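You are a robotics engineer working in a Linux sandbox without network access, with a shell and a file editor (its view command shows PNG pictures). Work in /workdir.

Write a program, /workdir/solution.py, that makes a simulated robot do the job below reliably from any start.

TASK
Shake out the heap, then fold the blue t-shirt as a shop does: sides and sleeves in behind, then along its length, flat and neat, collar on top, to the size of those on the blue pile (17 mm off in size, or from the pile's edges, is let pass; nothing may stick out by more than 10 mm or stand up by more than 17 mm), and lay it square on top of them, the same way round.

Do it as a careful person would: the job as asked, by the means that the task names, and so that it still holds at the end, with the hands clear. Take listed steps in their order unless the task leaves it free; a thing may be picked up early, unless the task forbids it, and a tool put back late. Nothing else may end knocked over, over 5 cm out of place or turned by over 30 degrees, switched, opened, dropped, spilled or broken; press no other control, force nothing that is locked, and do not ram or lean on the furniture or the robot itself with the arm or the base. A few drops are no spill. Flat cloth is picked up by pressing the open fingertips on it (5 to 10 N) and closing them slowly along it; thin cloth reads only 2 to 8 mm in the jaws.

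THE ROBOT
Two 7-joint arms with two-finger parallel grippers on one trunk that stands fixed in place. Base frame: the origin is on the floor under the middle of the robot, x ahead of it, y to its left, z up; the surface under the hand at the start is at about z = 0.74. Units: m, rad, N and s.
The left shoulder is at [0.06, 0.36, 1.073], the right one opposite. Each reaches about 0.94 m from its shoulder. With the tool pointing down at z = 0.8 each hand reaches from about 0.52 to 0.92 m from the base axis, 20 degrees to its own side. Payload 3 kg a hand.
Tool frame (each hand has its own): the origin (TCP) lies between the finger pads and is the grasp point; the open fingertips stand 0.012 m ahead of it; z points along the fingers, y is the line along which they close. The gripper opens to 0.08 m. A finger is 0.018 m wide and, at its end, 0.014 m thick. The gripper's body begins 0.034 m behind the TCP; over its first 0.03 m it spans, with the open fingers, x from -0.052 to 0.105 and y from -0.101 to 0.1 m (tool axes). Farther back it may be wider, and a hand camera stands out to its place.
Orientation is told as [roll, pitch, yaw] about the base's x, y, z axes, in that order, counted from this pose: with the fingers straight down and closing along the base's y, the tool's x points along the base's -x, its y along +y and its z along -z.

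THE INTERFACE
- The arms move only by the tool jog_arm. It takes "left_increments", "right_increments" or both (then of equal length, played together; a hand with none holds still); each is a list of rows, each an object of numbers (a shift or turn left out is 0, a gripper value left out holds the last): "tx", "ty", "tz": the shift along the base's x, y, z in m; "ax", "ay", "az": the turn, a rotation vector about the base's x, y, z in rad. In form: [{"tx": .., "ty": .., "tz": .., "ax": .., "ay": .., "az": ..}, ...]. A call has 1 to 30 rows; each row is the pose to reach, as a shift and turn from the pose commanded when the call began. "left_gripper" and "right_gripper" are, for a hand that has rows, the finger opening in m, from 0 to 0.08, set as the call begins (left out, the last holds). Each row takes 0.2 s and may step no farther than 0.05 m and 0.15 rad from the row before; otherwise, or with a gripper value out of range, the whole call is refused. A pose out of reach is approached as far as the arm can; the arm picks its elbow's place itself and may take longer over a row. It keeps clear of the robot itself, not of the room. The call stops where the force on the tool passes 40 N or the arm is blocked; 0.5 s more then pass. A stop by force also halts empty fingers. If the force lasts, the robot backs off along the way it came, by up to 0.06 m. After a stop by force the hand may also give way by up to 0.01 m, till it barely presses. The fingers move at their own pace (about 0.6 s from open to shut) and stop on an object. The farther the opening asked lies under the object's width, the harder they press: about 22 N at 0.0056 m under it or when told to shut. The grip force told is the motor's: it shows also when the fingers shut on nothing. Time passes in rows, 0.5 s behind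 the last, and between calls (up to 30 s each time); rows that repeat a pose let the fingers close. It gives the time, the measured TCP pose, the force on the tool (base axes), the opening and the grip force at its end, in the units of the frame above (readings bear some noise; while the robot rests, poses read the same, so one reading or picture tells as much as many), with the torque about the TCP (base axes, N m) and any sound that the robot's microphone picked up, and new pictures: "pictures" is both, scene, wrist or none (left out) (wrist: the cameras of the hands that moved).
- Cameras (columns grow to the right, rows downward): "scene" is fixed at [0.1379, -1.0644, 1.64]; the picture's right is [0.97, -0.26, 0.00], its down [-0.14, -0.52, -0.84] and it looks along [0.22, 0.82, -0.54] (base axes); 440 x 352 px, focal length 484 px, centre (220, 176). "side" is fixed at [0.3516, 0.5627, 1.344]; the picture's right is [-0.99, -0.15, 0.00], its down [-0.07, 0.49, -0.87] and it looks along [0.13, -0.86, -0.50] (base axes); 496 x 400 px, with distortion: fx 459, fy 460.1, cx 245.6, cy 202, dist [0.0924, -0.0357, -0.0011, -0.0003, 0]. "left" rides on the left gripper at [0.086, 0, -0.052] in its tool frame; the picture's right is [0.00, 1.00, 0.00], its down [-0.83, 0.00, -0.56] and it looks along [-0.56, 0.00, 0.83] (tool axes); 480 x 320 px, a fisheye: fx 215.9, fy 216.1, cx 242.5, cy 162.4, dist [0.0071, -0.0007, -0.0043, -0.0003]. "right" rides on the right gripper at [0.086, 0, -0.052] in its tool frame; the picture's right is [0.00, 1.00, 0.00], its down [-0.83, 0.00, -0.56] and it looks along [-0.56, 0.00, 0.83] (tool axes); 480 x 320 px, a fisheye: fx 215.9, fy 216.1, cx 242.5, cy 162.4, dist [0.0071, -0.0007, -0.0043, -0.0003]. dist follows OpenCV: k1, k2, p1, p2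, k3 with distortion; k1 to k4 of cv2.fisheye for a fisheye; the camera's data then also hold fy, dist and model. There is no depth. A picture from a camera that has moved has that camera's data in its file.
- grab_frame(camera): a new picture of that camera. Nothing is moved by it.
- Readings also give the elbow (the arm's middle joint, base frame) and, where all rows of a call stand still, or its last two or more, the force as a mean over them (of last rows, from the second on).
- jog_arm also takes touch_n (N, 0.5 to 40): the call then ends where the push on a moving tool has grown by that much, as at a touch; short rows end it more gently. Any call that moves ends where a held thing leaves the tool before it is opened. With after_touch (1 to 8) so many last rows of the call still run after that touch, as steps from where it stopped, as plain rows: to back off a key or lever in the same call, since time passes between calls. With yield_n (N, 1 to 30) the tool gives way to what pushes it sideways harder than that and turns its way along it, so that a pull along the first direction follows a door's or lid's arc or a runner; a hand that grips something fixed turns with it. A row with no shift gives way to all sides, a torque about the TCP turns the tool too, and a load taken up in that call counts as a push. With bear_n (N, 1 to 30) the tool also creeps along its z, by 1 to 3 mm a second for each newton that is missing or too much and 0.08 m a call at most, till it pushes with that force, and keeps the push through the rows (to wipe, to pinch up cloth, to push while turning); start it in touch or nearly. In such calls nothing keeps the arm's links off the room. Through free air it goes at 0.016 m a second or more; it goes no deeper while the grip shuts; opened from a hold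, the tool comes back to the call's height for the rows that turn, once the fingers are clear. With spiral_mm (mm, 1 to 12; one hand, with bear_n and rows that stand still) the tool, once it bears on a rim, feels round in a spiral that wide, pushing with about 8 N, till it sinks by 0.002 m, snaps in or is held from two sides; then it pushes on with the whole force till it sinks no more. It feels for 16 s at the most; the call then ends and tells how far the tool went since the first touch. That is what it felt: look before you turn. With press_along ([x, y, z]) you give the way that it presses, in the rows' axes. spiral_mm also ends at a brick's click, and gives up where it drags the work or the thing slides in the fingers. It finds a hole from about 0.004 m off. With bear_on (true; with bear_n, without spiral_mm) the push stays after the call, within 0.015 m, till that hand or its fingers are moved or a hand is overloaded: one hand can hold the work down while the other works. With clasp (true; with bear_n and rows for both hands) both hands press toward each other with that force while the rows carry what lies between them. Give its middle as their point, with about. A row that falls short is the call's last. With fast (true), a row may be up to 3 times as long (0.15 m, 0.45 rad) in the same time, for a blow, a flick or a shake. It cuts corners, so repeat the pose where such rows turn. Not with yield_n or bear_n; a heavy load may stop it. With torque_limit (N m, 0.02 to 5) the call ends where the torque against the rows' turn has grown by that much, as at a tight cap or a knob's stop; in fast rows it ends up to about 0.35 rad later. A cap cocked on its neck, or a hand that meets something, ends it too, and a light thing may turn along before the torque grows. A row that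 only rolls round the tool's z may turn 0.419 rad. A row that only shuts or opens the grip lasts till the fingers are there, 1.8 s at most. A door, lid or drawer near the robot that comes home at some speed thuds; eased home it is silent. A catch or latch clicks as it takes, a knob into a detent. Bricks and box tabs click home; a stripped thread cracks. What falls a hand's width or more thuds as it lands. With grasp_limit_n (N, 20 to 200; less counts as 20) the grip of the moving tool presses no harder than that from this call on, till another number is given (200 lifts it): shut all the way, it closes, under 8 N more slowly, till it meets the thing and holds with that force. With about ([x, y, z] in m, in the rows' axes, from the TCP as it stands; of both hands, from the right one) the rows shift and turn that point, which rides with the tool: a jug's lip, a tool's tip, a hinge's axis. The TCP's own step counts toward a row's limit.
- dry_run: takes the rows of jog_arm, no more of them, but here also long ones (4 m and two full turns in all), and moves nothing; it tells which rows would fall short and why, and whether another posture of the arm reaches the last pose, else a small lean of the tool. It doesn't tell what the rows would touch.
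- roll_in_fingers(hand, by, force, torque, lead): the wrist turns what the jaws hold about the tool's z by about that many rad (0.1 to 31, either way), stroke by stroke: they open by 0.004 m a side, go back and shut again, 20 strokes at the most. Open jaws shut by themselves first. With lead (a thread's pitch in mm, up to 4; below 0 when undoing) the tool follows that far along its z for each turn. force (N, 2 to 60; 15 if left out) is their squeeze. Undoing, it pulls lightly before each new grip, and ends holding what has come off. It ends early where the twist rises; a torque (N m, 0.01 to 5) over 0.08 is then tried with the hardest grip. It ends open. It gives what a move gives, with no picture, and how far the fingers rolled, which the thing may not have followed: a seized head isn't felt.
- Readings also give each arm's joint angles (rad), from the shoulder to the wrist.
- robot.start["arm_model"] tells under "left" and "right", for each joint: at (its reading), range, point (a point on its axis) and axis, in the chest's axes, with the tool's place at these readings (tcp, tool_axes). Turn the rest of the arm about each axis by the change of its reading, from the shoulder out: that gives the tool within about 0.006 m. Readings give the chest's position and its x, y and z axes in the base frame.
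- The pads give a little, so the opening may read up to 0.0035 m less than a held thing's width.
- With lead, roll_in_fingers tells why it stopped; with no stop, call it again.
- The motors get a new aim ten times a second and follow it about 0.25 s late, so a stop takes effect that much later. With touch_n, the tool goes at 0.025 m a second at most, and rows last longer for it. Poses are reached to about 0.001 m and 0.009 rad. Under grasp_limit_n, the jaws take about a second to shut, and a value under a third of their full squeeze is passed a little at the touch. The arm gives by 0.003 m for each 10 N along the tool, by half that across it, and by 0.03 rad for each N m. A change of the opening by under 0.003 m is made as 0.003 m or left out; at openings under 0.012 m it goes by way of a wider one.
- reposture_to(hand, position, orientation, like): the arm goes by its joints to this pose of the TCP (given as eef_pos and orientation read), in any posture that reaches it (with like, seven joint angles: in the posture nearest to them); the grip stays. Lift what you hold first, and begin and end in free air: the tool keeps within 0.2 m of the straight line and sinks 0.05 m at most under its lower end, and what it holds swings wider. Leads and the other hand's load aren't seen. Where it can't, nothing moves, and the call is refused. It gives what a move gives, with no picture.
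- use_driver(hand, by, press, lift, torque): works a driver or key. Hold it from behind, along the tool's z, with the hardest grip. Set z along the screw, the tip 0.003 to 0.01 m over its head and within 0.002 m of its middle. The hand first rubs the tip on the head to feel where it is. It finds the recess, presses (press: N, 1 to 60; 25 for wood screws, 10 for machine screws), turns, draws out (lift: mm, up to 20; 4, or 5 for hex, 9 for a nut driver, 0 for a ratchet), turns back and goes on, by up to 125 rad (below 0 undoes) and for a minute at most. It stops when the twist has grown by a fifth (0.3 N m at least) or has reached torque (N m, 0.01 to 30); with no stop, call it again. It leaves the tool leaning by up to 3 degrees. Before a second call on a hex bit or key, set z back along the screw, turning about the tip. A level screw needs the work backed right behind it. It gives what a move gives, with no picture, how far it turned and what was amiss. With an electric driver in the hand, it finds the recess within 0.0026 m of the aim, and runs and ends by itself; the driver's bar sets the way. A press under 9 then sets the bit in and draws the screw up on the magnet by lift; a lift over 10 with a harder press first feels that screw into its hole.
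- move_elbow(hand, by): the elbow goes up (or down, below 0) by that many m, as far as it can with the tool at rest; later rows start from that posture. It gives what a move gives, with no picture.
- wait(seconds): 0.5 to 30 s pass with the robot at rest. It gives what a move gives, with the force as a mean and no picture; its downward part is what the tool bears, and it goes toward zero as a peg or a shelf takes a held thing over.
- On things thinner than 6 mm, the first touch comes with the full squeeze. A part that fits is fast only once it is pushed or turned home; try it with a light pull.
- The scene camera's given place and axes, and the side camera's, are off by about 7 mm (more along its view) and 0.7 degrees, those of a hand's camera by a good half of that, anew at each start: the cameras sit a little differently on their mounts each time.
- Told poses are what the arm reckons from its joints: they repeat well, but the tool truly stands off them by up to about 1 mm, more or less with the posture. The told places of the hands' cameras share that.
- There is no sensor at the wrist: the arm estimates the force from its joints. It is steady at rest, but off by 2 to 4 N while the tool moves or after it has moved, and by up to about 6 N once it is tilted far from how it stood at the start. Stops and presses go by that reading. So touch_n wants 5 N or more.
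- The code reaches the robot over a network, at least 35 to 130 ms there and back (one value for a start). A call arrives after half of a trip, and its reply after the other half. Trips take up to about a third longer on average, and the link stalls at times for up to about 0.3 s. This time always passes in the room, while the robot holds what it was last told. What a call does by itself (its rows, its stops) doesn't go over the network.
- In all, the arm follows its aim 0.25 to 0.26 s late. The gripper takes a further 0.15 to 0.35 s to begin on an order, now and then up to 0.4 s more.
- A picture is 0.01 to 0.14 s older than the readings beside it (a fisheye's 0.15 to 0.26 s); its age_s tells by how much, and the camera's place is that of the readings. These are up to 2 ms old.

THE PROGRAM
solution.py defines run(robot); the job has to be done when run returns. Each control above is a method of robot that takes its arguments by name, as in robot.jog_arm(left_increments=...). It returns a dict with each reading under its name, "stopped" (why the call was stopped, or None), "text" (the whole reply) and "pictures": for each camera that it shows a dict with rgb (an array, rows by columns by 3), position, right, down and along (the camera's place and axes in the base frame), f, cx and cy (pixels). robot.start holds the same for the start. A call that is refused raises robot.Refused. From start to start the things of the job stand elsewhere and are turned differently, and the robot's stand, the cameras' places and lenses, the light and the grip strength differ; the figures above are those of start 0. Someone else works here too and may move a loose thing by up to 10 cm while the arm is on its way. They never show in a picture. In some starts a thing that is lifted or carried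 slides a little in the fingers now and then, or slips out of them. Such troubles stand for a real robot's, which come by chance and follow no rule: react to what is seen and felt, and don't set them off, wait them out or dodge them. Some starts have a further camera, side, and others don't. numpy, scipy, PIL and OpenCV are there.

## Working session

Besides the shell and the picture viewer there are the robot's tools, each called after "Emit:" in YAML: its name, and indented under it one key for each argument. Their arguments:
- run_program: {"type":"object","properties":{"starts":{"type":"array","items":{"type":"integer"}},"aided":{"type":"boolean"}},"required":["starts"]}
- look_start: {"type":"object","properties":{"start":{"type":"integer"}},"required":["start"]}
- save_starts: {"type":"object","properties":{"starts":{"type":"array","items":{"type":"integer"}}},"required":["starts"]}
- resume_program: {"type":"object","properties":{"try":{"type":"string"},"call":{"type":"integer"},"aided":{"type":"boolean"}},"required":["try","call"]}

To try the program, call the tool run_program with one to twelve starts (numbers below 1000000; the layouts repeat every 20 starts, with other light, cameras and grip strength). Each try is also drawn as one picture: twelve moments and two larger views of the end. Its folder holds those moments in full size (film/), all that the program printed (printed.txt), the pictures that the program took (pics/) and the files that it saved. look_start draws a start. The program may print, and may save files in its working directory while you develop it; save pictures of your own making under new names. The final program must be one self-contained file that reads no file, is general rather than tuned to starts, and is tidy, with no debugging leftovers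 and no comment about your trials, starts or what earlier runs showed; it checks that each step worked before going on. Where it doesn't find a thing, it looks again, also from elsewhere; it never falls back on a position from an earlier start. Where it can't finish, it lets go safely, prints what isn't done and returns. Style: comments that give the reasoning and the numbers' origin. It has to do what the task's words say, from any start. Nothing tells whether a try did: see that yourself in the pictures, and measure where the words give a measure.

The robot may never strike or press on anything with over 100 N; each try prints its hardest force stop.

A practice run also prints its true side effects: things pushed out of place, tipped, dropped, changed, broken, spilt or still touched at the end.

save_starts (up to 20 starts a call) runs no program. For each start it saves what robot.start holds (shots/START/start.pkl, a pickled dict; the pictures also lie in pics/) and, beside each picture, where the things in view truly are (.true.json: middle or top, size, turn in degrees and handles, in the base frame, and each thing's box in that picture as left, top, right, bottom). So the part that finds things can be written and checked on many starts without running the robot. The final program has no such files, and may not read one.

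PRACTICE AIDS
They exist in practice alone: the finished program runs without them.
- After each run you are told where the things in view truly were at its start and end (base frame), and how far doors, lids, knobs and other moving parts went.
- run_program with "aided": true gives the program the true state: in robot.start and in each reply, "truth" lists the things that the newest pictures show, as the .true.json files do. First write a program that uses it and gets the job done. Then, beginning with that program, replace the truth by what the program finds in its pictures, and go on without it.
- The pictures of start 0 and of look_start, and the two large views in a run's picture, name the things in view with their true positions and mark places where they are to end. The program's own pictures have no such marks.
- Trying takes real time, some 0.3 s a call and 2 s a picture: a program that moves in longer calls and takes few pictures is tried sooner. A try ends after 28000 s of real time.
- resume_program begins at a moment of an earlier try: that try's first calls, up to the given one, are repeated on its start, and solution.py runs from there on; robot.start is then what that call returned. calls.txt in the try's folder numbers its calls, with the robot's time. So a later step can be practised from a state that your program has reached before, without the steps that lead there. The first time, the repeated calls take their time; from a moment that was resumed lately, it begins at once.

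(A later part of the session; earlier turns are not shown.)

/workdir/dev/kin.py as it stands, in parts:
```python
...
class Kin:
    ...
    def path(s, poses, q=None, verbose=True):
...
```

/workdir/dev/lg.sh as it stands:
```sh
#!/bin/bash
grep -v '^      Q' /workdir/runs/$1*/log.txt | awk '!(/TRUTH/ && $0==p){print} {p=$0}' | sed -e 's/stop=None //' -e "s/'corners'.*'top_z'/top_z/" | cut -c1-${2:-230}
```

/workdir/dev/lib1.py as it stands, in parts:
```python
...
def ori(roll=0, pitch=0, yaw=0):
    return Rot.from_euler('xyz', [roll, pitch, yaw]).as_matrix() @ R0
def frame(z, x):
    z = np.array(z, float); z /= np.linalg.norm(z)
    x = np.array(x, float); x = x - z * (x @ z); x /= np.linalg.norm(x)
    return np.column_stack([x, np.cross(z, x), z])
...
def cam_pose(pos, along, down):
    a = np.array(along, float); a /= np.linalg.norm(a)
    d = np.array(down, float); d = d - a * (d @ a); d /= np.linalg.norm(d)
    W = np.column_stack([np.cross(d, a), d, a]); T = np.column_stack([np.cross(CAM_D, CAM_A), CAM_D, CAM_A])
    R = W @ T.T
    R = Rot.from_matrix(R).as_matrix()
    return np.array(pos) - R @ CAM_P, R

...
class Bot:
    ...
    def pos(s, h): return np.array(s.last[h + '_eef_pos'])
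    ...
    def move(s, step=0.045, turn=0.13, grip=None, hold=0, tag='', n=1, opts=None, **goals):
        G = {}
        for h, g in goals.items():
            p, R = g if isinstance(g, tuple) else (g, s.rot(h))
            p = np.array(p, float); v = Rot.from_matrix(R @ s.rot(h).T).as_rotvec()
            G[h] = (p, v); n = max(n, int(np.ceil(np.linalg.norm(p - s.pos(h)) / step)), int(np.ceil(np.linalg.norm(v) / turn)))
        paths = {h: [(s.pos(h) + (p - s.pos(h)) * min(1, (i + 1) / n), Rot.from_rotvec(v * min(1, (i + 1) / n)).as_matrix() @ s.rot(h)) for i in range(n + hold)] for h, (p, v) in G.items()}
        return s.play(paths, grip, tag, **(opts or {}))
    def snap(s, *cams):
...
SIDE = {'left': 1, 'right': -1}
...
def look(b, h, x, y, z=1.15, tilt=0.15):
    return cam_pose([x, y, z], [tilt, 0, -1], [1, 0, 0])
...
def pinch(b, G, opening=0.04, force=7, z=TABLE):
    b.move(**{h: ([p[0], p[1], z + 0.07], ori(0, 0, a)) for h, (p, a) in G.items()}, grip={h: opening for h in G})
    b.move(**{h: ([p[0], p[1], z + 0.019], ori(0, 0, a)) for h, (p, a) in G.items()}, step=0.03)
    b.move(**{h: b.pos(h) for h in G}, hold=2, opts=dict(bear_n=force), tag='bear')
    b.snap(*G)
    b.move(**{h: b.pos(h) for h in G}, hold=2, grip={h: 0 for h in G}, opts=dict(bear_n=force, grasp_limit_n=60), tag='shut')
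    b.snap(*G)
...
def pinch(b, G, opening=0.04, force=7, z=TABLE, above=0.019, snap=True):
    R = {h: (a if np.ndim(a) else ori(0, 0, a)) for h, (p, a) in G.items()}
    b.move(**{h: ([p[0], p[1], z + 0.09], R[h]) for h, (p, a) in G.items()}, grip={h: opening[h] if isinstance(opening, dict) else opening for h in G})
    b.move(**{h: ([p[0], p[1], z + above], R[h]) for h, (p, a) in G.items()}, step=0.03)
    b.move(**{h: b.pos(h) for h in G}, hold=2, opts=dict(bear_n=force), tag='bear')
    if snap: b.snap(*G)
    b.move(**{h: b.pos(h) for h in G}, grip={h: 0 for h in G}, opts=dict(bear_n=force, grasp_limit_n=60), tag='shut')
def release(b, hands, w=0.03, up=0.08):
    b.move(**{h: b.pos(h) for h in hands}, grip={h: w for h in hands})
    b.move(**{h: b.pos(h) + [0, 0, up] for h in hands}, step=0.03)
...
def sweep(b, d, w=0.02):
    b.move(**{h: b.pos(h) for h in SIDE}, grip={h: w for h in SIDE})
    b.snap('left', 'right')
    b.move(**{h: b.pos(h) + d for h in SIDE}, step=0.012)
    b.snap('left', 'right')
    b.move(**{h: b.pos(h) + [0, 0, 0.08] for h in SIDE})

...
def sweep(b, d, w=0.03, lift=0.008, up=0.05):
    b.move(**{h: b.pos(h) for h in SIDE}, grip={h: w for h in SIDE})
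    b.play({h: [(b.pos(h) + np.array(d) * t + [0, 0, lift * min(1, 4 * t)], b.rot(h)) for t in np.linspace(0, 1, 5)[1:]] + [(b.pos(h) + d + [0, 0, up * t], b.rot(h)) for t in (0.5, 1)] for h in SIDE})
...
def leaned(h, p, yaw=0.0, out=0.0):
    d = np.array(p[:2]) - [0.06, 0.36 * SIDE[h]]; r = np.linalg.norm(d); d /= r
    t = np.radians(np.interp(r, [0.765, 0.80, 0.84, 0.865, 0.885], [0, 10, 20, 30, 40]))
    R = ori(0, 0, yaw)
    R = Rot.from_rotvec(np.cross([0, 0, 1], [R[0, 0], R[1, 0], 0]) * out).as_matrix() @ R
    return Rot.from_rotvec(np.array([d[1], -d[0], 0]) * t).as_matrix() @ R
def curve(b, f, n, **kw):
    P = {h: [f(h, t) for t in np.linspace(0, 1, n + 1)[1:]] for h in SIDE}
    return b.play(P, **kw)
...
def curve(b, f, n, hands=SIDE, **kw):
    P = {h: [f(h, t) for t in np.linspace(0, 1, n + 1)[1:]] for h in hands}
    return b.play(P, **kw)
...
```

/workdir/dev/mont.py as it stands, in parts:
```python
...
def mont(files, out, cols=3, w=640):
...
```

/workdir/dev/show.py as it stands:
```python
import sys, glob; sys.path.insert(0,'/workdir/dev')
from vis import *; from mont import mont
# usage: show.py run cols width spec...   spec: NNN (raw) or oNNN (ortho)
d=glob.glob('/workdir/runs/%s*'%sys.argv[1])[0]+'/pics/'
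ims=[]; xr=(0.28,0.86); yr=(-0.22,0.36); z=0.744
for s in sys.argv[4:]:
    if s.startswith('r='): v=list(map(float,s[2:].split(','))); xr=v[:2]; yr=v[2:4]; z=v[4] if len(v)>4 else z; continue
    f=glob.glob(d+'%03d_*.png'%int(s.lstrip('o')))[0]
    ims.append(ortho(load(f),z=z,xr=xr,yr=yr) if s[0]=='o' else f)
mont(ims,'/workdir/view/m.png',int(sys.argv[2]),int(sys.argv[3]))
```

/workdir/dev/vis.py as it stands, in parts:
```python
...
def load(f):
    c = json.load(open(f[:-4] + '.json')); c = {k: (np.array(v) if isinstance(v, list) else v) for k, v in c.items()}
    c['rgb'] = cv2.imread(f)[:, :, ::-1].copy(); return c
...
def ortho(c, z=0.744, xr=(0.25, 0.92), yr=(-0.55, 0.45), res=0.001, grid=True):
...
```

```bash
cd /workdir; dev/lg.sh 016 | grep -v snap | tail -22;  ls runs/016*/pics/*.png | xargs -n1 basename | tr '\n' ' '; tail -1 runs/016*/calls.txt
```

```text
[1]  t=192.2 real=3 l:[0.4191, 0.2217, 0.9504] w=0.0305 g=0.1 F=[0.1, -0.4, -1.9] r:[0.4197, -0.0503, 0.9495] w=0.08 g=0.0 F=[0.6, 1.8, -1.9]
[2]  t=194.3 real=4 l:[0.3261, 0.1674, 0.8296] w=0.0405 g=0.1 F=[0.7, 0.1, -0.8] r:[0.3213, 0.0176, 0.8308] w=0.04 g=0.1 F=[-2.0, 0.9, -2.0]
[3]  t=195.5 real=9 l:[0.3264, 0.1685, 0.764] w=0.0405 g=0.0 F=[0.4, 0.0, 0.0] r:[0.3214, 0.0167, 0.7644] w=0.04 g=0.2 F=[-1.3, -0.1, -0.6]
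[4] bear t=196.7 real=18 l:[0.3262, 0.1689, 0.7586] w=0.0405 g=0.0 F=[0.5, 0.2, -0.1] r:[0.3221, 0.0164, 0.7575] w=0.04 g=0.1 F=[0.1, -0.5, 2.7]
   TRUTH {'centre': [0.481, 0.088, 0.748], top_z: 0.78, 'own_corners': [[0.706, -0.004, 0.745], [0.681, 0.11, 0.755], [0.412, 0.081, 0.757], [0.4, 0.105, 0.764]], 'lies_open': 0.56, 'neck': [0.289, 0.097, 0.744]}
[7] shut t=199.3 real=44 l:[0.3269, 0.1691, 0.7562] w=0.0037 g=21.5 F=[1.1, -0.2, 4.9] r:[0.3221, 0.0182, 0.7572] w=0.0032 g=22.3 F=[1.4, 0.6, 6.9]
   TRUTH {'centre': [0.474, 0.088, 0.747], top_z: 0.775, 'own_corners': [[0.7, -0.002, 0.746], [0.678, 0.108, 0.754], [0.402, 0.078, 0.757], [0.39, 0.103, 0.766]], 'lies_open': 0.55, 'neck': [0.284, 0.097, 0.745]}
[10]  t=201.6 real=65 l:[0.4169, 0.1664, 0.8537] w=0.0035 g=21.7 F=[-1.5, 0.1, -2.5] r:[0.4122, 0.0139, 0.8538] w=0.003 g=22.1 F=[-1.2, 3.0, -1.5]
   TRUTH {'centre': [0.497, 0.087, 0.768], top_z: 0.862, 'own_corners': [[0.701, -0.002, 0.746], [0.678, 0.108, 0.755], [0.438, 0.077, 0.773], [0.463, 0.084, 0.779]], 'lies_open': 0.44, 'neck': [0.379, 0.091, 0.824]}
[14]  t=203.9 real=89 l:[0.5987, 0.161, 0.869] w=0.0035 g=22.3 F=[-1.5, 0.4, -1.0] r:[0.5939, 0.0087, 0.8684] w=0.003 g=21.7 F=[-0.5, 2.0, -1.2]
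   TRUTH {'centre': [0.584, 0.085, 0.777], top_z: 0.877, 'own_corners': [[0.701, -0.001, 0.747], [0.678, 0.109, 0.755], [0.612, 0.148, 0.775], [0.621, 0.034, 0.772]], 'lies_open': 0.3, 'neck': [0.56, 0.087, 0.84]}
[18]  t=206.4 real=115 l:[0.6891, 0.1574, 0.7794] w=0.0035 g=21.7 F=[0.1, 1.6, -0.1] r:[0.6846, 0.006, 0.7807] w=0.003 g=22.2 F=[-0.2, 1.6, -0.9]
   TRUTH {'centre': [0.621, 0.084, 0.754], top_z: 0.793, 'own_corners': [[0.702, -0.001, 0.745], [0.676, 0.105, 0.746], [0.646, 0.147, 0.748], [0.65, 0.035, 0.744]], 'lies_open': 0.27, 'neck': [0.653, 0.084, 0.783]}
[22]  t=207.8 real=131 l:[0.6891, 0.1575, 0.7796] w=0.0295 g=0.1 F=[0.3, 1.8, -0.3] r:[0.6845, 0.0059, 0.7807] w=0.03 g=0.1 F=[-0.1, 1.5, -1.1]
[23]  t=209.5 real=144 l:[0.7142, 0.1569, 0.8291] w=0.0295 g=0.0 F=[0.4, -0.2, -1.5] r:[0.7101, 0.0047, 0.8301] w=0.03 g=0.0 F=[-0.4, -0.2, -2.3]
[24]  t=210.8 real=151 l:[0.6634, 0.2071, 0.93] w=0.0295 g=0.1 F=[0.3, 1.1, -0.3] r:[0.6594, -0.0444, 0.9301] w=0.03 g=0.0 F=[-0.6, 0.0, -1.2]
[25]  t=212.8 real=153 l:[0.4504, 0.3603, 0.9997] w=0.0295 g=0.1 F=[0.2, -0.5, -1.9] r:[0.6546, 0.0196, 1.0174] w=0.08 g=0.0 F=[-0.8, 1.0, 2.2]
   TRUTH {'centre': [0.622, 0.083, 0.755], top_z: 0.801, 'own_corners': [[0.703, -0.001, 0.746], [0.675, 0.105, 0.746], [0.646, 0.148, 0.749], [0.65, 0.035, 0.745]], 'lies_open': 0.28, 'neck': [0.655, 0.086, 0.783]}
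   TRUTH {'centre': [0.622, 0.083, 0.755], top_z: 0.801, 'own_corners': [[0.703, -0.001, 0.746], [0.675, 0.105, 0.746], [0.646, 0.148, 0.749], [0.65, 0.035, 0.745]], 'lies_open': 0.28, 'neck': [0.655, 0.086, 0.783]}
175_side.png 181_left.png 182_right.png 184_left.png 185_right.png 187_left.png 188_right.png 189_scene.png 191_left.png 192_right.png 193_scene.png 195_left.png 196_right.png 197_scene.png 202_right.png 203_side.png 204_scene.png 165 213.1 s grab_frame
```

```bash
cd /workdir; python3 dev/show.py 016 3 560 187 191 192 195 196 193 202 r=0.46,0.76,-0.06,0.24,0.76 o202 204
```

```text
(no output)
```

View /workdir/view/m.png

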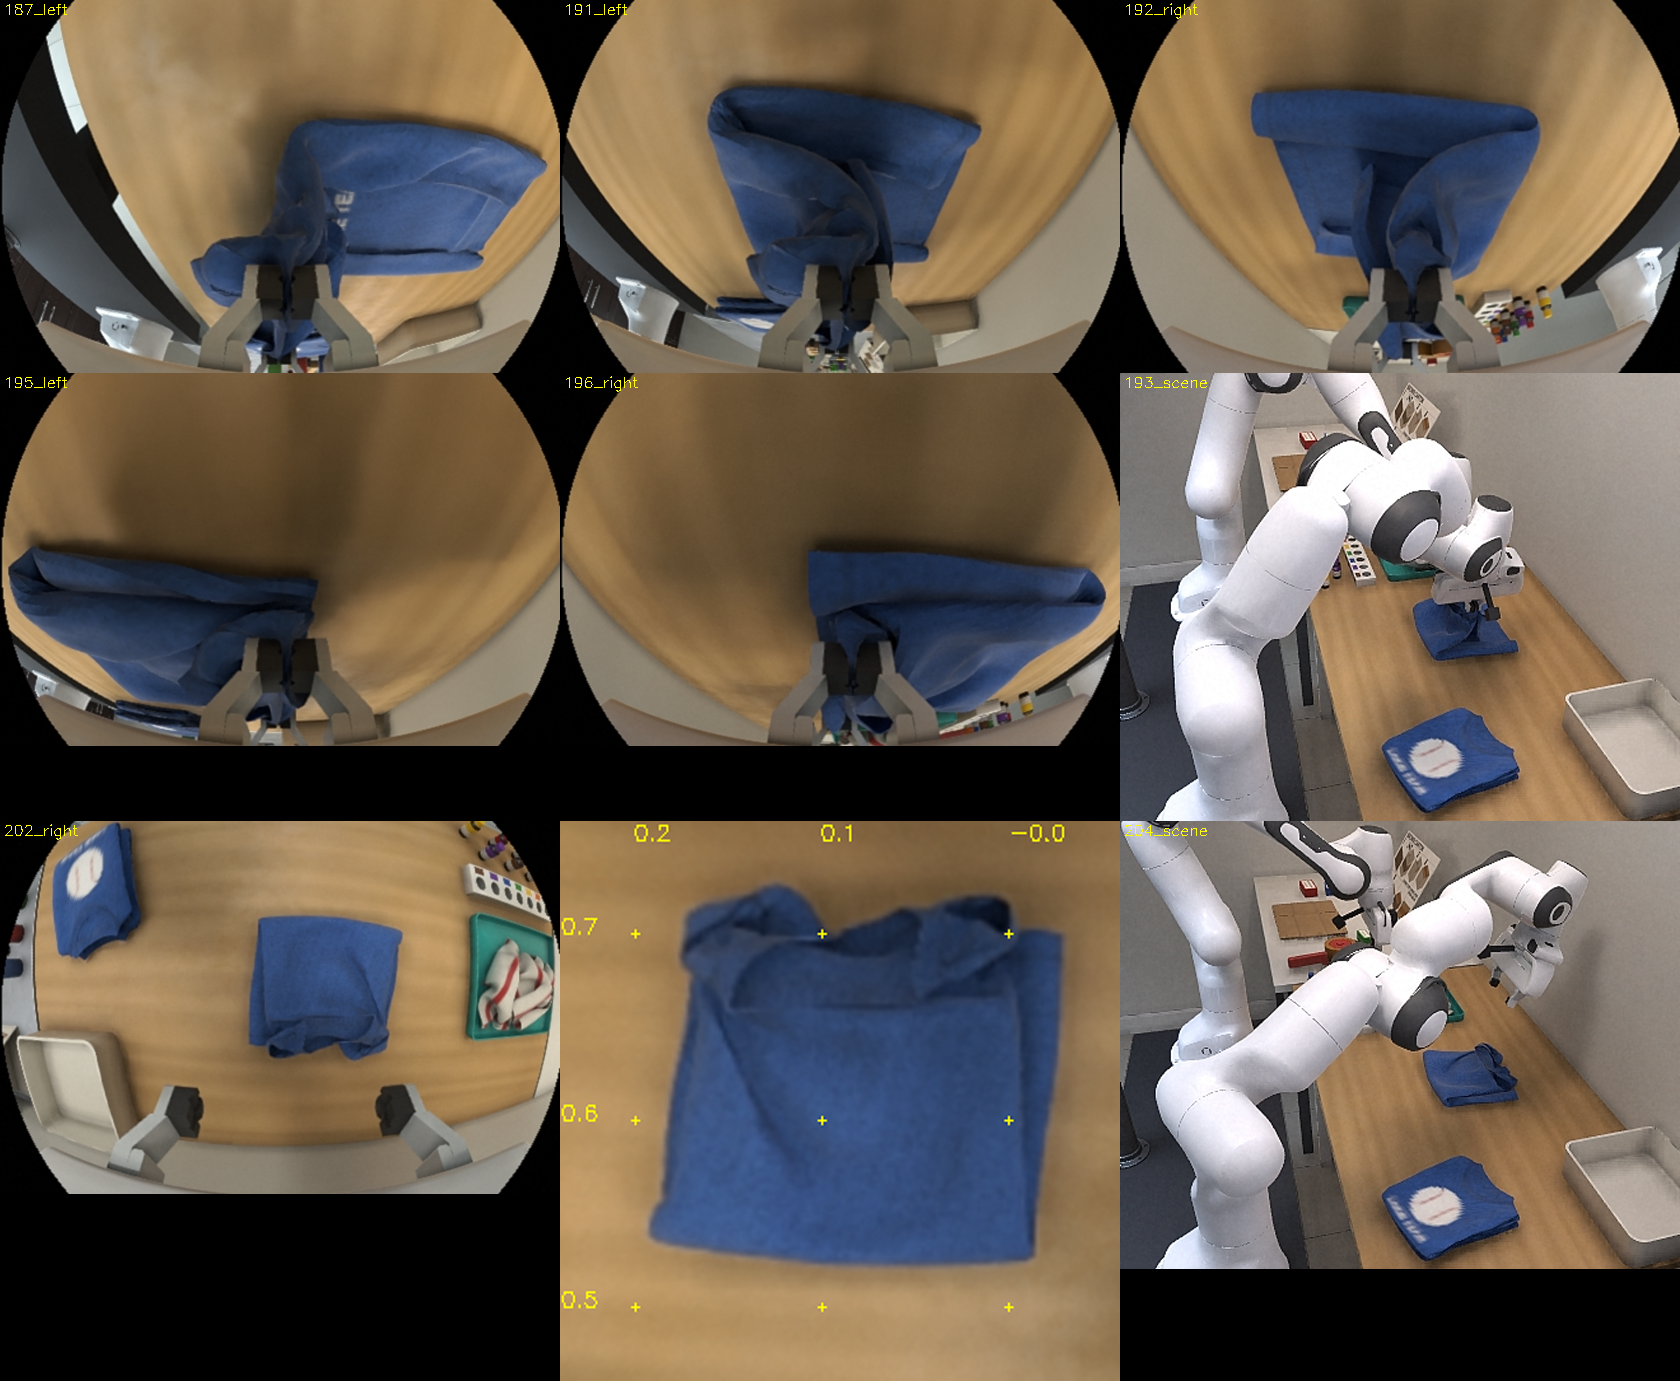

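```bash
cd /workdir; cat >> dev/lib1.py <<'E'

def pile_views(b, C):
    b.move(right=look(b, 'right', C[0] + 0.04, C[1], 1.08), left=([0.45, 0.3, 1.0], ori()), grip={'right': 0.08}, step=0.1, turn=0.3, opts=dict(fast=True))
    b.snap('right', 'side', 'scene')
    b.move(left=cam_pose([C[0], C[1] + 0.3, 0.87], [0, -1, -0.25], [0, 0, 1]), right=([0.45, -0.5, 1.1], ori()), grip={'left': 0.08}, step=0.1, turn=0.3, opts=dict(fast=True)) if 0 else None
E
cat > dev/e14.py <<'E'
def run(robot):
    b = Bot(robot); H = np.pi / 2
    b.move(left=([0.54, 0.22, 0.95], ori(0, 0, -H)), right=([0.54, -0.05, 0.95], ori(0, 0, H)), step=0.1, turn=0.3, opts=dict(fast=True))
    pinch(b, {'left': ([0.546, 0.163], leaned('left', [0.5, 0.2], -H, 0.1)), 'right': ([0.541, 0.013], leaned('right', [0.5, 0], H, 0.1))}, 0.04, above=0.026, snap=True)
    b.snap('left', 'right')
    w = 0.075; p0 = {h: b.pos(h) for h in SIDE}
    curve(b, lambda h, t: (p0[h] + [0.17 * (1 - np.cos(t * H)), 0, 0.30 * np.sin(t * H)], leaned(h, [0.5, 0], -SIDE[h] * H, 0.1 + 0.15 * t)), 14)
    b.snap('left', 'right', 'scene')
    C = np.array([0.438, -0.314]); a = np.radians(15); V = np.array([np.cos(a), np.sin(a)]); U = np.array([-V[1], V[0]])
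    on = lambda s, c, z: np.r_[C + s * U + c * V, 0.782 + z]
    R = {h: leaned(h, [0.3, 0], a - SIDE[h] * H, 0.25) for h in SIDE}
    b.move(**{h: (on(SIDE[h] * w, 0.135, 0.27), R[h]) for h in SIDE}, step=0.03, hold=5)
    b.snap('left', 'right', 'side')
    b.move(**{h: on(SIDE[h] * w, -0.095, 0.03) for h in SIDE}, step=0.02)
    b.snap('left', 'right', 'side')
    release(b, SIDE, 0.04)
    pile_views(b, C)
E
cat dev/lib1.py dev/e14.py > solution.py
```

```text
(no output)
```

Emit:
resume_program:
  try: "016_start0"
  call: 165
  aided: true

```text
start 0: the program ran to its end; ended at 238 s after 27 calls; force stops 0; side effects: none; picture: runs/017_start0/film.png
truly, at the start (base frame, m): blue t-shirt middle [0.42, -0.087, 0.774], its own corners (two of the hem, then the upper outer ends) [[0.409, -0.12, 0.741], [0.398, -0.063, 0.742], [0.411, 0.026, 0.741], [0.463, -0.14, 0.741]], the middle of its top edge [0.415, -0.062, 0.797], 18% lying open; folded blue t-shirt middle [0.438, -0.314, 0.771], turned -75.0 degrees; icing bottle middle [0.548, -0.59, 0.791], turned -90.0 degrees; icing bottle middle [0.468, -0.59, 0.791], turned -90.0 degrees; folded blue t-shirt middle [0.448, -0.302, 0.75], turned -77.0 degrees; icing bottle middle [0.388, -0.59, 0.791], turned -90.0 degrees; grass nozzle middle [0.498, -0.66, 0.756], turned -90.0 degrees; star nozzle middle [0.438, -0.66, 0.759], turned -90.0 degrees; washing basket middle [0.773, -0.37, 0.777], turned -90.0 degrees; round nozzle middle [0.378, -0.66, 0.758], turned -90.0 degrees
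truly, at the end (base frame, m): blue t-shirt middle [0.423, -0.32, 0.794], its own corners (two of the hem, then the upper outer ends) [[0.519, -0.358, 0.786], [0.47, -0.264, 0.79], [0.444, -0.255, 0.791], [0.462, -0.35, 0.786]], the middle of its top edge [0.536, -0.298, 0.783], 31% lying open; folded blue t-shirt middle [0.438, -0.314, 0.771], turned -75.0 degrees; folded blue t-shirt middle [0.448, -0.302, 0.75], turned -77.0 degrees; small dropper bottle middle [0.348, 0.411, 0.773], turned -65.0 degrees; small dropper bottle middle [0.308, 0.369, 0.773], turned -115.0 degrees; small dropper bottle middle [0.308, 0.453, 0.773], turned -90.0 degrees; colour holder middle [0.418, 0.495, 0.753], turned -90.0 degrees; small dropper bottle middle [0.348, 0.495, 0.773], turned -115.0 degrees; striped tea towel middle [0.607, 0.504, 0.767], its own corners [[0.62, 0.646, 0.766], [0.542, 0.504, 0.745], [0.688, 0.402, 0.747], [0.677, 0.488, 0.745]], 20% lying open; icing bottle middle [0.548, -0.59, 0.791], turned -90.0 degrees; towel tray middle [0.593, 0.495, 0.752], turned -90.0 degrees; icing bottle middle [0.468, -0.59, 0.791], turned -90.0 degrees; washing basket middle [0.793, -0.385, 0.777], turned -89.0 degrees; icing bottle middle [0.388, -0.59, 0.791], turned -90.0 degrees; grass nozzle middle [0.498, -0.66, 0.756], turned -90.0 degrees; star nozzle middle [0.438, -0.66, 0.759], turned -90.0 degrees
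truly, parts that move: light switch rocker turns from -7 (shut) to 7 (open) degrees: 7 at the start, 7 to 7 on the way, 7 at the end
```

```bash
cd /workdir; dev/lg.sh 017 | grep -v snap | tail -18;  python3 dev/show.py 017 4 420 $(ls runs/017*/pics/*.png | xargs -n1 basename | cut -c1-3 | tail -n +2); tail -1 runs/017*/calls.txt
```

```text
[1]  t=215.3 real=5 l:[0.5404, 0.219, 0.9499] w=0.0295 g=0.1 F=[-0.5, 0.1, -0.8] r:[0.5411, -0.0501, 0.9505] w=0.08 g=0.0 F=[0.5, -1.4, 0.4]
[2]  t=216.8 real=7 l:[0.5459, 0.1639, 0.8294] w=0.0395 g=0.1 F=[-0.8, 1.5, -0.7] r:[0.5407, 0.0135, 0.8296] w=0.04 g=0.1 F=[1.3, 2.0, -1.6]
[3]  t=217.9 real=17 l:[0.5469, 0.1631, 0.7668] w=0.0395 g=0.1 F=[-0.7, 0.7, 1.2] r:[0.541, 0.0135, 0.7672] w=0.04 g=0.1 F=[-0.5, -0.1, -0.3]
[4] bear t=219.1 real=39 l:[0.5463, 0.1626, 0.7624] w=0.0398 g=0.3 F=[0.2, 1.2, 1.5] r:[0.5419, 0.0138, 0.7608] w=0.04 g=0.2 F=[-1.3, -0.4, 5.7]
   TRUTH {'centre': [0.621, 0.084, 0.753], top_z: 0.802, 'own_corners': [[0.703, -0.001, 0.746], [0.675, 0.105, 0.746], [0.646, 0.148, 0.748], [0.65, 0.035, 0.745]], 'lies_open': 0.28, 'neck': [0.655, 0.086, 0.782]}
[7] shut t=220.9 real=83 l:[0.5469, 0.1621, 0.762] w=0.0065 g=21.5 F=[0.6, 1.9, 5.8] r:[0.542, 0.0153, 0.7606] w=0.0073 g=22.3 F=[-1.0, 2.3, 9.1]
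   TRUTH {'centre': [0.617, 0.084, 0.753], top_z: 0.807, 'own_corners': [[0.698, -0.002, 0.746], [0.671, 0.105, 0.747], [0.642, 0.148, 0.749], [0.646, 0.035, 0.745]], 'lies_open': 0.26, 'neck': [0.656, 0.086, 0.774]}
[10]  t=224.4 real=170 l:[0.716, 0.1621, 1.0581] w=0.0063 g=21.7 F=[-0.7, 0.2, -1.8] r:[0.7105, 0.0141, 1.0552] w=0.007 g=22.1 F=[-1.3, 1.6, -1.6]
   TRUTH {'centre': [0.718, 0.088, 0.96], top_z: 1.066, 'own_corners': [[0.727, 0.034, 0.868], [0.71, 0.125, 0.884], [0.717, 0.152, 0.917], [0.695, 0.045, 0.916]], 'lies_open': 0.11, 'neck': [0.728, 0.085, 0.853]}
[14]  t=228.9 real=268 l:[0.5492, -0.2065, 1.0518] w=0.0063 g=22.2 F=[0.1, 0.9, -0.9] r:[0.5882, -0.3516, 1.0514] w=0.0067 g=22.8 F=[-2.8, 0.9, -3.0]
   TRUTH {'centre': [0.576, -0.278, 0.955], top_z: 1.061, 'own_corners': [[0.602, -0.327, 0.864], [0.558, -0.239, 0.876], [0.552, -0.221, 0.905], [0.568, -0.326, 0.911]], 'lies_open': 0.12, 'neck': [0.594, -0.279, 0.849]}
[18]  t=233.1 real=350 l:[0.3267, -0.2662, 0.8131] w=0.0063 g=21.8 F=[0.8, 0.2, 0.1] r:[0.3653, -0.4109, 0.8126] w=0.0067 g=22.2 F=[1.0, -0.1, -1.7]
   TRUTH {'centre': [0.423, -0.32, 0.795], top_z: 0.822, 'own_corners': [[0.518, -0.358, 0.787], [0.469, -0.264, 0.79], [0.444, -0.256, 0.791], [0.462, -0.35, 0.786]], 'lies_open': 0.3, 'neck': [0.535, -0.298, 0.783]}
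[22]  t=234.4 real=383 l:[0.3267, -0.2662, 0.8131] w=0.0403 g=0.1 F=[0.8, -0.1, -0.5] r:[0.3652, -0.4109, 0.8126] w=0.0398 g=0.1 F=[0.7, -0.3, -1.8]
[23]  t=235.5 real=396 l:[0.3277, -0.2657, 0.8919] w=0.0403 g=0.0 F=[-0.2, 0.7, -2.4] r:[0.3663, -0.4115, 0.8919] w=0.0398 g=0.1 F=[-0.8, 1.5, 0.2]
[24]  t=237.7 real=399 l:[0.4492, 0.2995, 1.0005] w=0.0403 g=0.1 F=[0.8, -0.5, -0.1] r:[0.5323, -0.3135, 0.9958] w=0.0798 g=0.0 F=[-1.9, 0.2, -1.1]
   TRUTH {'centre': [0.423, -0.32, 0.794], top_z: 0.817, 'own_corners': [[0.519, -0.358, 0.786], [0.47, -0.264, 0.79], [0.444, -0.255, 0.791], [0.462, -0.35, 0.786]], 'lies_open': 0.31, 'neck': [0.536, -0.298, 0.783]}
192 238.1 s grab_frame
```

View /workdir/view/m.png

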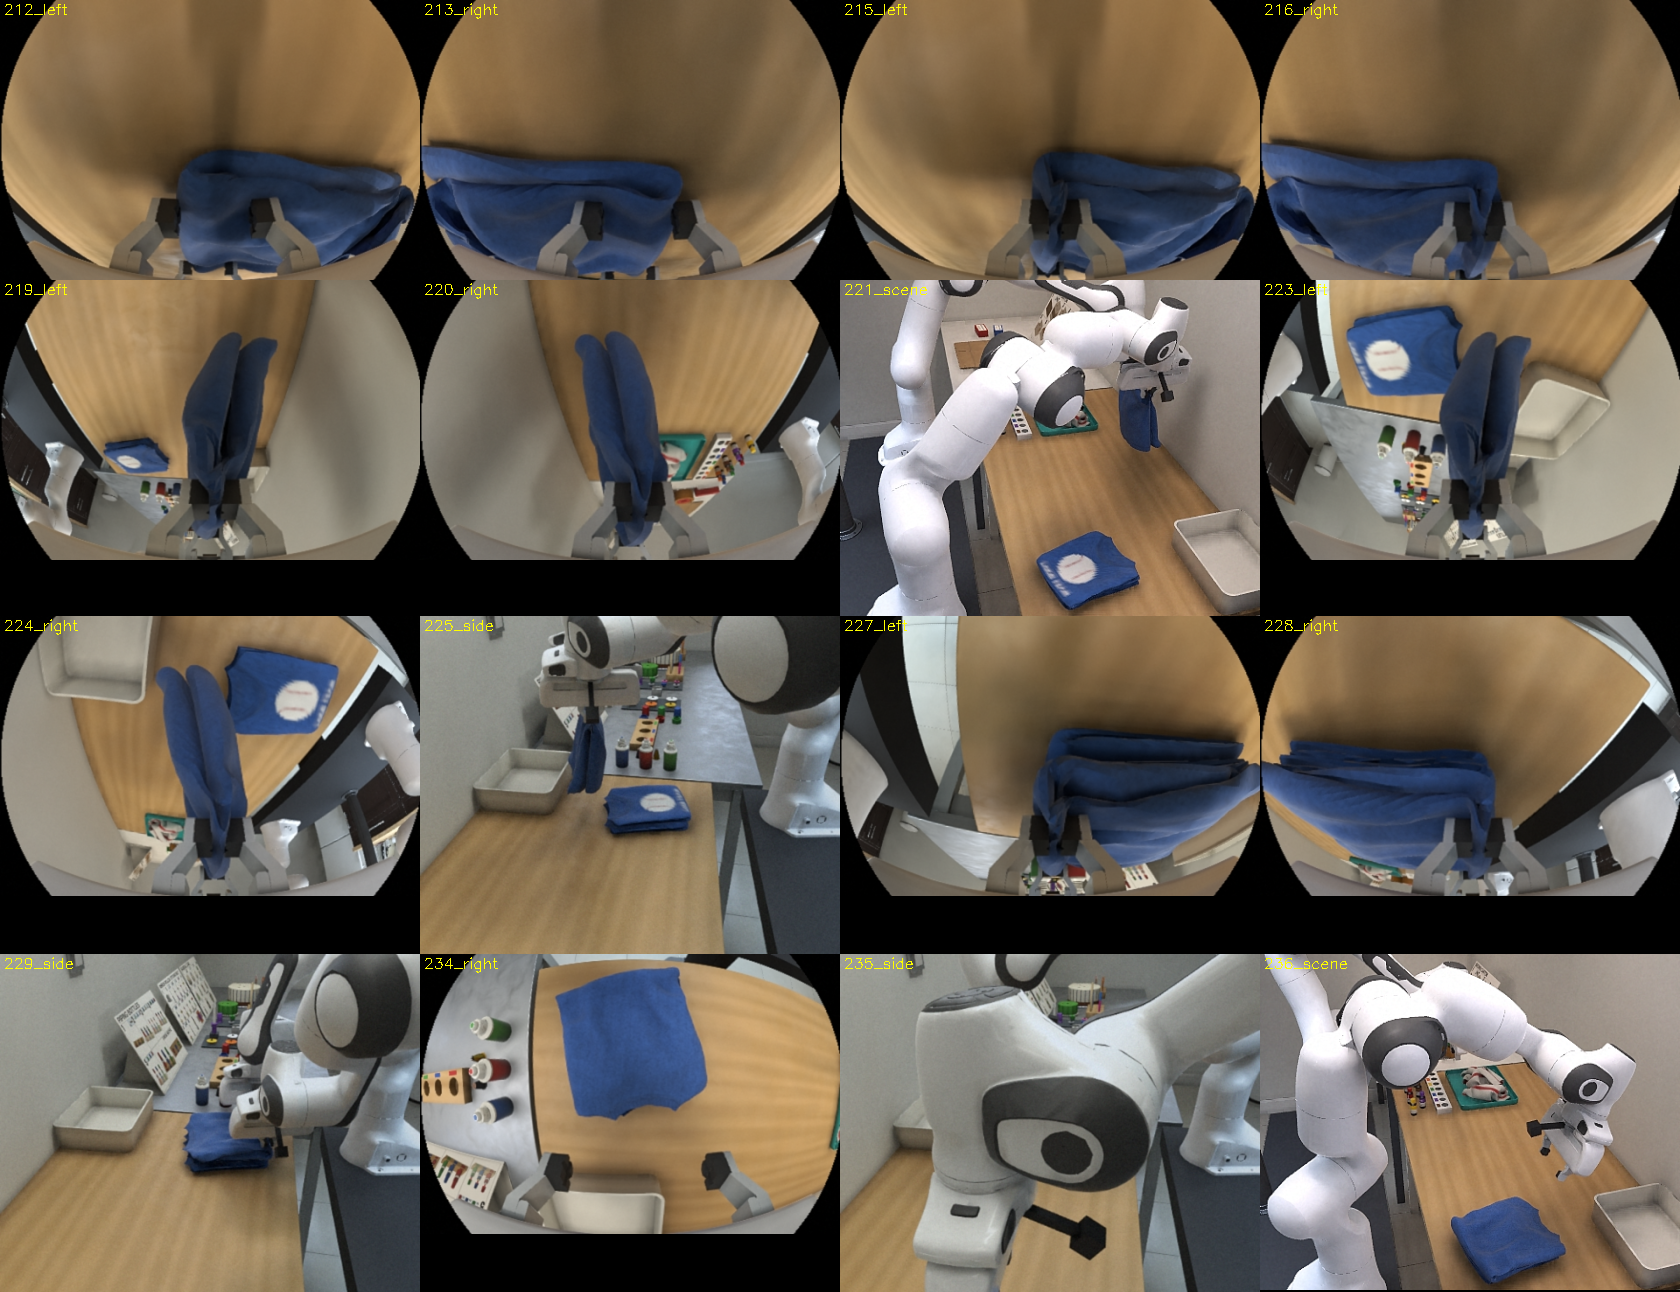

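```bash
cd /workdir; cat > /tmp/a.py <<'E'
import sys; sys.path.insert(0,'dev')
from vis import *; from mont import mont
d='runs/017_start0/pics/'
xr=(0.26,0.62); yr=(-0.5,-0.14); res=0.0005
im=ortho(load(d+'234_right.png'),z=0.795,xr=xr,yr=yr,res=res)
for C,a,col in (((0.438,-0.314),15,(0,0,255)),((0.448,-0.302),13,(0,255,0))):
    a=np.radians(a); V=np.array([np.cos(a),np.sin(a)]); U=np.array([-V[1],V[0]])
    P=[np.array(C)+s*0.0945*U+t*0.1145*V for s,t in ((1,1),(1,-1),(-1,-1),(-1,1))]
    cv2.polylines(im,[np.int32([[(yr[1]-p[1])/res,(xr[1]-p[0])/res] for p in P])],True,col,1)
s=cv2.imread(d+'236_scene.png')[230:352,180:340]
mont([im,s,d+'227_left.png',d+'228_right.png'],'view/m.png',2,720)
E
python3 /tmp/a.py; python3 -c "
import json; t=json.load(open('shots/0/pics/000_scene.true.json')) if 0 else None"; ls shots/0 shots/0/pics 2>/dev/null | head -20
```

```text
shots/0:
pics
start.pkl

shots/0/pics:
000_left.json
000_left.png
000_left.true.json
000_right.json
000_right.png
000_right.true.json
000_scene.json
000_scene.png
000_scene.true.json
000_side.json
000_side.png
000_side.true.json
```

View /workdir/view/m.png

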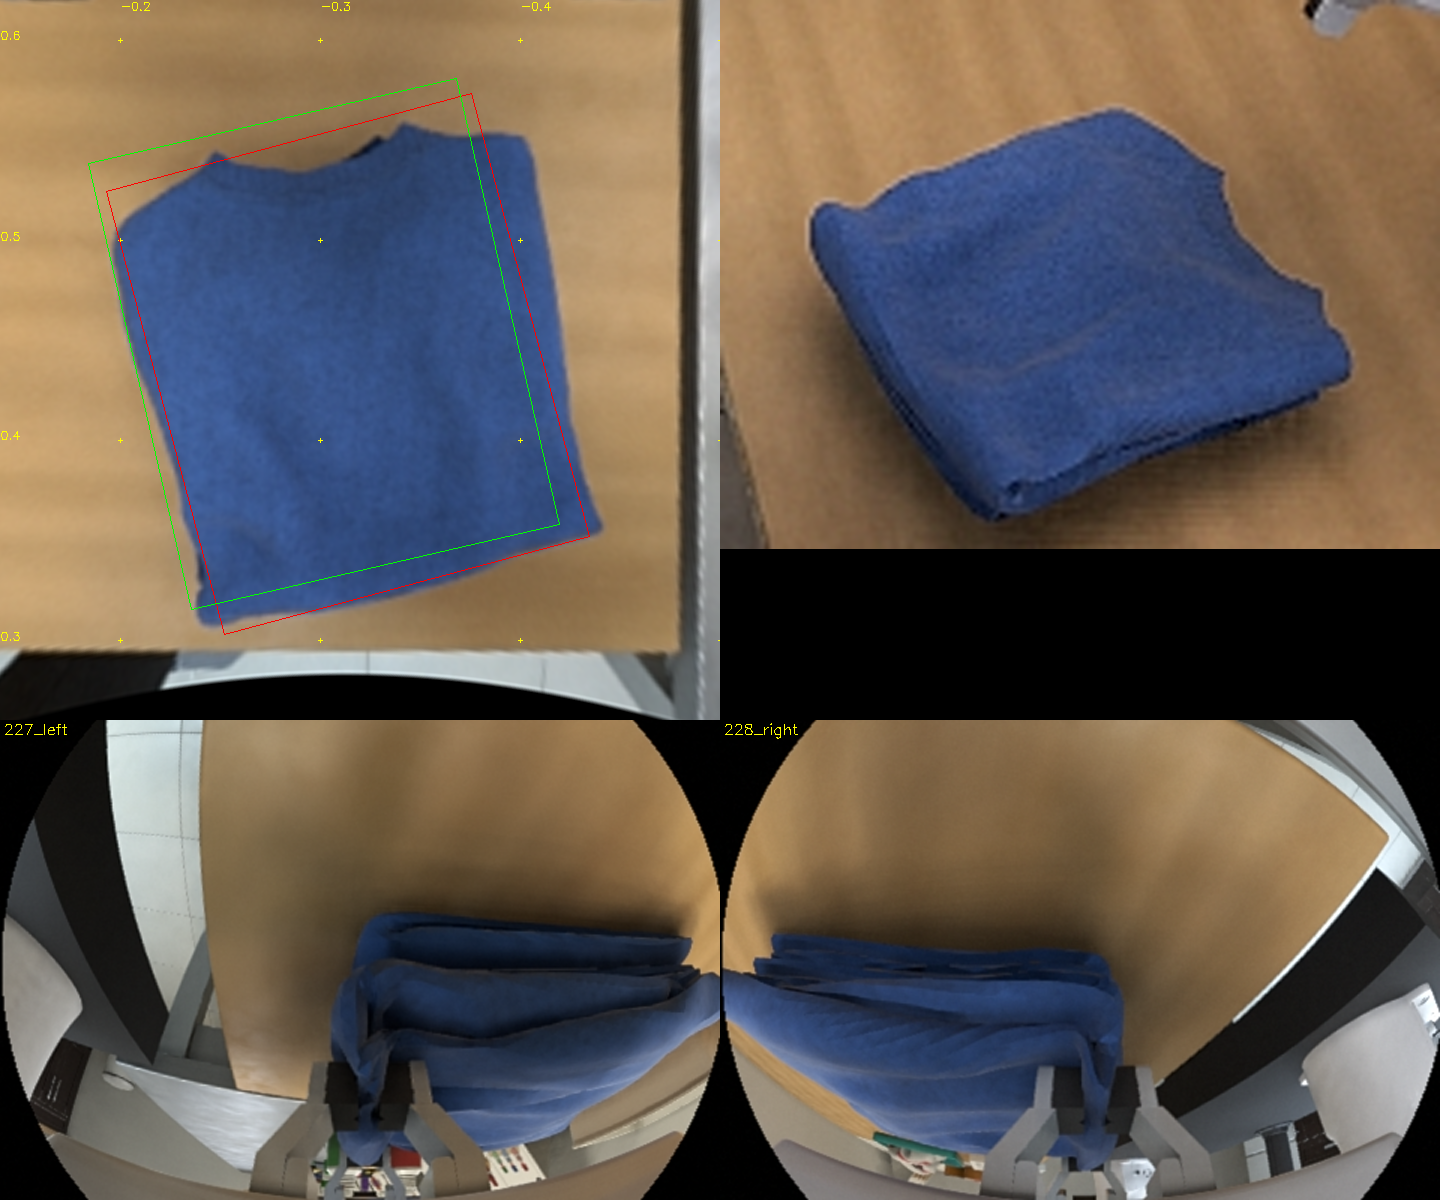

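```bash
cd /workdir; cat > dev/e15.py <<'E'
def run(robot):
    b = Bot(robot); H = np.pi / 2
    C = np.array([0.438, -0.314]); a = np.radians(15); V = np.array([np.cos(a), np.sin(a)])
    sweep(b, np.r_[-0.035 * V, 0], lift=0.0)
    b.snap('left', 'right')
    b.move(left=b.pos('left') + [0.03, 0.1, 0.1], right=b.pos('right') + [0.05, 0, 0.1])
    pile_views(b, C)
    b.move(left=([0.42, -0.06, 0.80], ori(0, 0, -H)), right=([0.45, -0.45, 1.1], ori()), grip={'left': 0.08})
    b.snap('left')
    b.move(left=([0.42, 0.0, 0.87], frame([0, -1, -0.25], [0, 0, -1]))) if 0 else None
E
cat dev/lib1.py dev/e15.py > solution.py; sed -n '180,186p' runs/017*/calls.txt
```

```text
180 229.0 s grab_frame
181 229.0 s grab_frame
182 229.1 s grab_frame
183 233.1 s jog_arm
184 233.1 s grab_frame
185 233.2 s grab_frame
186 233.2 s grab_frame
```

Emit:
resume_program:
  try: "017_start0"
  call: 186
  aided: true

```text
start 0: the program ran to its end; ended at 244 s after 11 calls; force stops 0; side effects: none; picture: runs/018_start0/film.png
truly, at the start (base frame, m): blue t-shirt middle [0.42, -0.087, 0.774], its own corners (two of the hem, then the upper outer ends) [[0.409, -0.12, 0.741], [0.398, -0.063, 0.742], [0.411, 0.026, 0.741], [0.463, -0.14, 0.741]], the middle of its top edge [0.415, -0.062, 0.797], 18% lying open; folded blue t-shirt middle [0.438, -0.314, 0.771], turned -75.0 degrees; icing bottle middle [0.548, -0.59, 0.791], turned -90.0 degrees; icing bottle middle [0.468, -0.59, 0.791], turned -90.0 degrees; folded blue t-shirt middle [0.448, -0.302, 0.75], turned -77.0 degrees; icing bottle middle [0.388, -0.59, 0.791], turned -90.0 degrees; grass nozzle middle [0.498, -0.66, 0.756], turned -90.0 degrees; star nozzle middle [0.438, -0.66, 0.759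], turned -90.0 degrees; washing basket middle [0.773, -0.37, 0.777], turned -90.0 degrees; round nozzle middle [0.378, -0.66, 0.758], turned -90.0 degrees
truly, at the end (base frame, m): blue t-shirt middle [0.416, -0.321, 0.794], its own corners (two of the hem, then the upper outer ends) [[0.518, -0.358, 0.787], [0.464, -0.264, 0.788], [0.438, -0.257, 0.791], [0.46, -0.35, 0.786]], the middle of its top edge [0.523, -0.292, 0.783], 32% lying open; folded blue t-shirt middle [0.448, -0.302, 0.75], turned -77.0 degrees; folded blue t-shirt middle [0.438, -0.314, 0.771], turned -75.0 degrees; icing bottle middle [0.468, -0.59, 0.791], turned -90.0 degrees; icing bottle middle [0.388, -0.59, 0.791], turned -90.0 degrees; icing bottle middle [0.548, -0.59, 0.791], turned -90.0 degrees; star nozzle middle [0.438, -0.66, 0.759], turned -90.0 degrees; grass nozzle middle [0.498, -0.66, 0.756], turned -90.0 degrees; round nozzle middle [0.378, -0.66, 0.758], turned -90.0 degrees
```

```bash
cd /workdir; dev/lg.sh 018 | grep -e TRUTH -e TEXT;  python3 dev/show.py 018 3 520 $(ls runs/018*/pics/*.png | xargs -n1 basename | cut -c1-3 | tail -n 6); python3 - <<'E'
import json,glob,numpy as np
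for s in range(20):
    T={}
    for f in glob.glob(f'/workdir/shots/{s}/pics/*.true.json'):
        t=json.load(open(f)); t=t['things'] if isinstance(t,dict) else t
        for o in t: T[(o['name'],tuple(o.get('centre',[0])))]=o
    if s==0: print([ (k,v) for k,v in T.items() if 'folded' in k[0]][0])
    p=sorted([o for o in T.values() if 'folded' in o['name']],key=lambda o:-o['centre'][2])
    bk=[o for o in T.values() if 'basket' in o['name']]; h=[o for o in T.values() if o['name']=='blue t-shirt']
    print(s,[(o['centre'][:2],o.get('yaw_deg',o.get('yaw'))) for o in p],[o['centre'][:2] for o in bk],h[0]['centre'][:2])
E
```

```text
   TRUTH {'centre': [0.416, -0.321, 0.794], top_z: 0.811, 'own_corners': [[0.518, -0.358, 0.787], [0.464, -0.264, 0.788], [0.438, -0.257, 0.791], [0.46, -0.35, 0.786]], 'lies_open': 0.32, 'neck': [0.523, -0.292, 0.783]}
   TRUTH {'centre': [0.416, -0.321, 0.794], top_z: 0.811, 'own_corners': [[0.518, -0.358, 0.787], [0.464, -0.264, 0.788], [0.438, -0.257, 0.791], [0.46, -0.35, 0.786]], 'lies_open': 0.32, 'neck': [0.523, -0.292, 0.783]}
   TRUTH {'centre': [0.416, -0.321, 0.794], top_z: 0.811, 'own_corners': [[0.518, -0.358, 0.787], [0.464, -0.264, 0.788], [0.438, -0.257, 0.791], [0.46, -0.35, 0.786]], 'lies_open': 0.32, 'neck': [0.523, -0.292, 0.783]}
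(('folded blue t-shirt', (0.438, -0.314, 0.771)), {'name': 'folded blue t-shirt', 'centre': [0.438, -0.314, 0.771], 'size': [0.189, 0.229, 0.021], 'yaw': -75.0, 'tilt': 0, 'foot_top_z': [0.761, 0.782], 'box': [8, -60, 117, 78]})
0 [([0.438, -0.314], -75.0), ([0.448, -0.302], -77.0)] [[0.773, -0.37]] [0.42, -0.087]
1 [([0.46, -0.351], -90.0), ([0.47, -0.348], -93.0)] [[0.785, -0.333]] [0.464, -0.082]
2 [([0.445, -0.357], -78.0), ([0.456, -0.345], -81.0)] [[0.737, -0.358]] [0.414, -0.082]
3 [([0.572, -0.302], -102.0), ([0.581, -0.304], -104.0)] [[0.859, -0.371]] [0.512, -0.063]
4 [([0.457, -0.334], -58.0), ([0.462, -0.329], -60.0)] [[0.768, -0.348]] [0.412, -0.063]
5 [([0.421, -0.369], -80.0), ([0.432, -0.357], -83.0)] [[0.757, -0.34]] [0.418, -0.068]
6 [([0.424, -0.343], -109.0), ([0.433, -0.341], -112.0)] [[0.755, -0.323]] [0.42, -0.087]
7 [([0.486, -0.447], -96.0), ([0.496, -0.45], -98.0)] [] [0.42, -0.187]
8 [([0.499, -0.373], -91.0), ([0.509, -0.371], -94.0)] [[0.803, -0.325]] [0.47, -0.087]
9 [([0.491, -0.343], -93.0), ([0.501, -0.343], -96.0)] [[0.762, -0.326]] [0.412, -0.063]
10 [([0.559, -0.343], -105.0), ([0.568, -0.343], -107.0)] [[0.866, -0.363]] [0.52, -0.087]
11 [([0.458, -0.377], -83.0), ([0.47, -0.368], -86.0)] [[0.737, -0.354]] [0.414, -0.082]
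12 [([0.442, -0.326], -83.0), ([0.454, -0.316], -86.0)] [[0.734, -0.351]] [0.412, -0.063]
13 [([0.494, -0.414], -96.0), ([0.504, -0.417], -99.0)] [] [0.47, -0.187]
14 [([0.397, -0.323], -88.0), ([0.407, -0.319], -91.0)] [[0.729, -0.345]] [0.414, -0.082]
15 [([0.416, -0.359], -99.0), ([0.426, -0.362], -102.0)] [[0.729, -0.342]] [0.412, -0.063]
16 [([0.449, -0.333], -72.0), ([0.458, -0.323], -74.0)] [[0.748, -0.315]] [0.42, -0.087]
17 [([0.431, -0.338], -84.0), ([0.443, -0.329], -87.0)] [[0.736, -0.333]] [0.414, -0.082]
18 [([0.418, -0.337], -78.0), ([0.429, -0.324], -81.0)] [[0.727, -0.36]] [0.412, -0.063]
19 [([0.458, -0.409], -104.0), ([0.467, -0.409], -107.0)] [[0.744, -0.462]] [0.42, -0.187]
```

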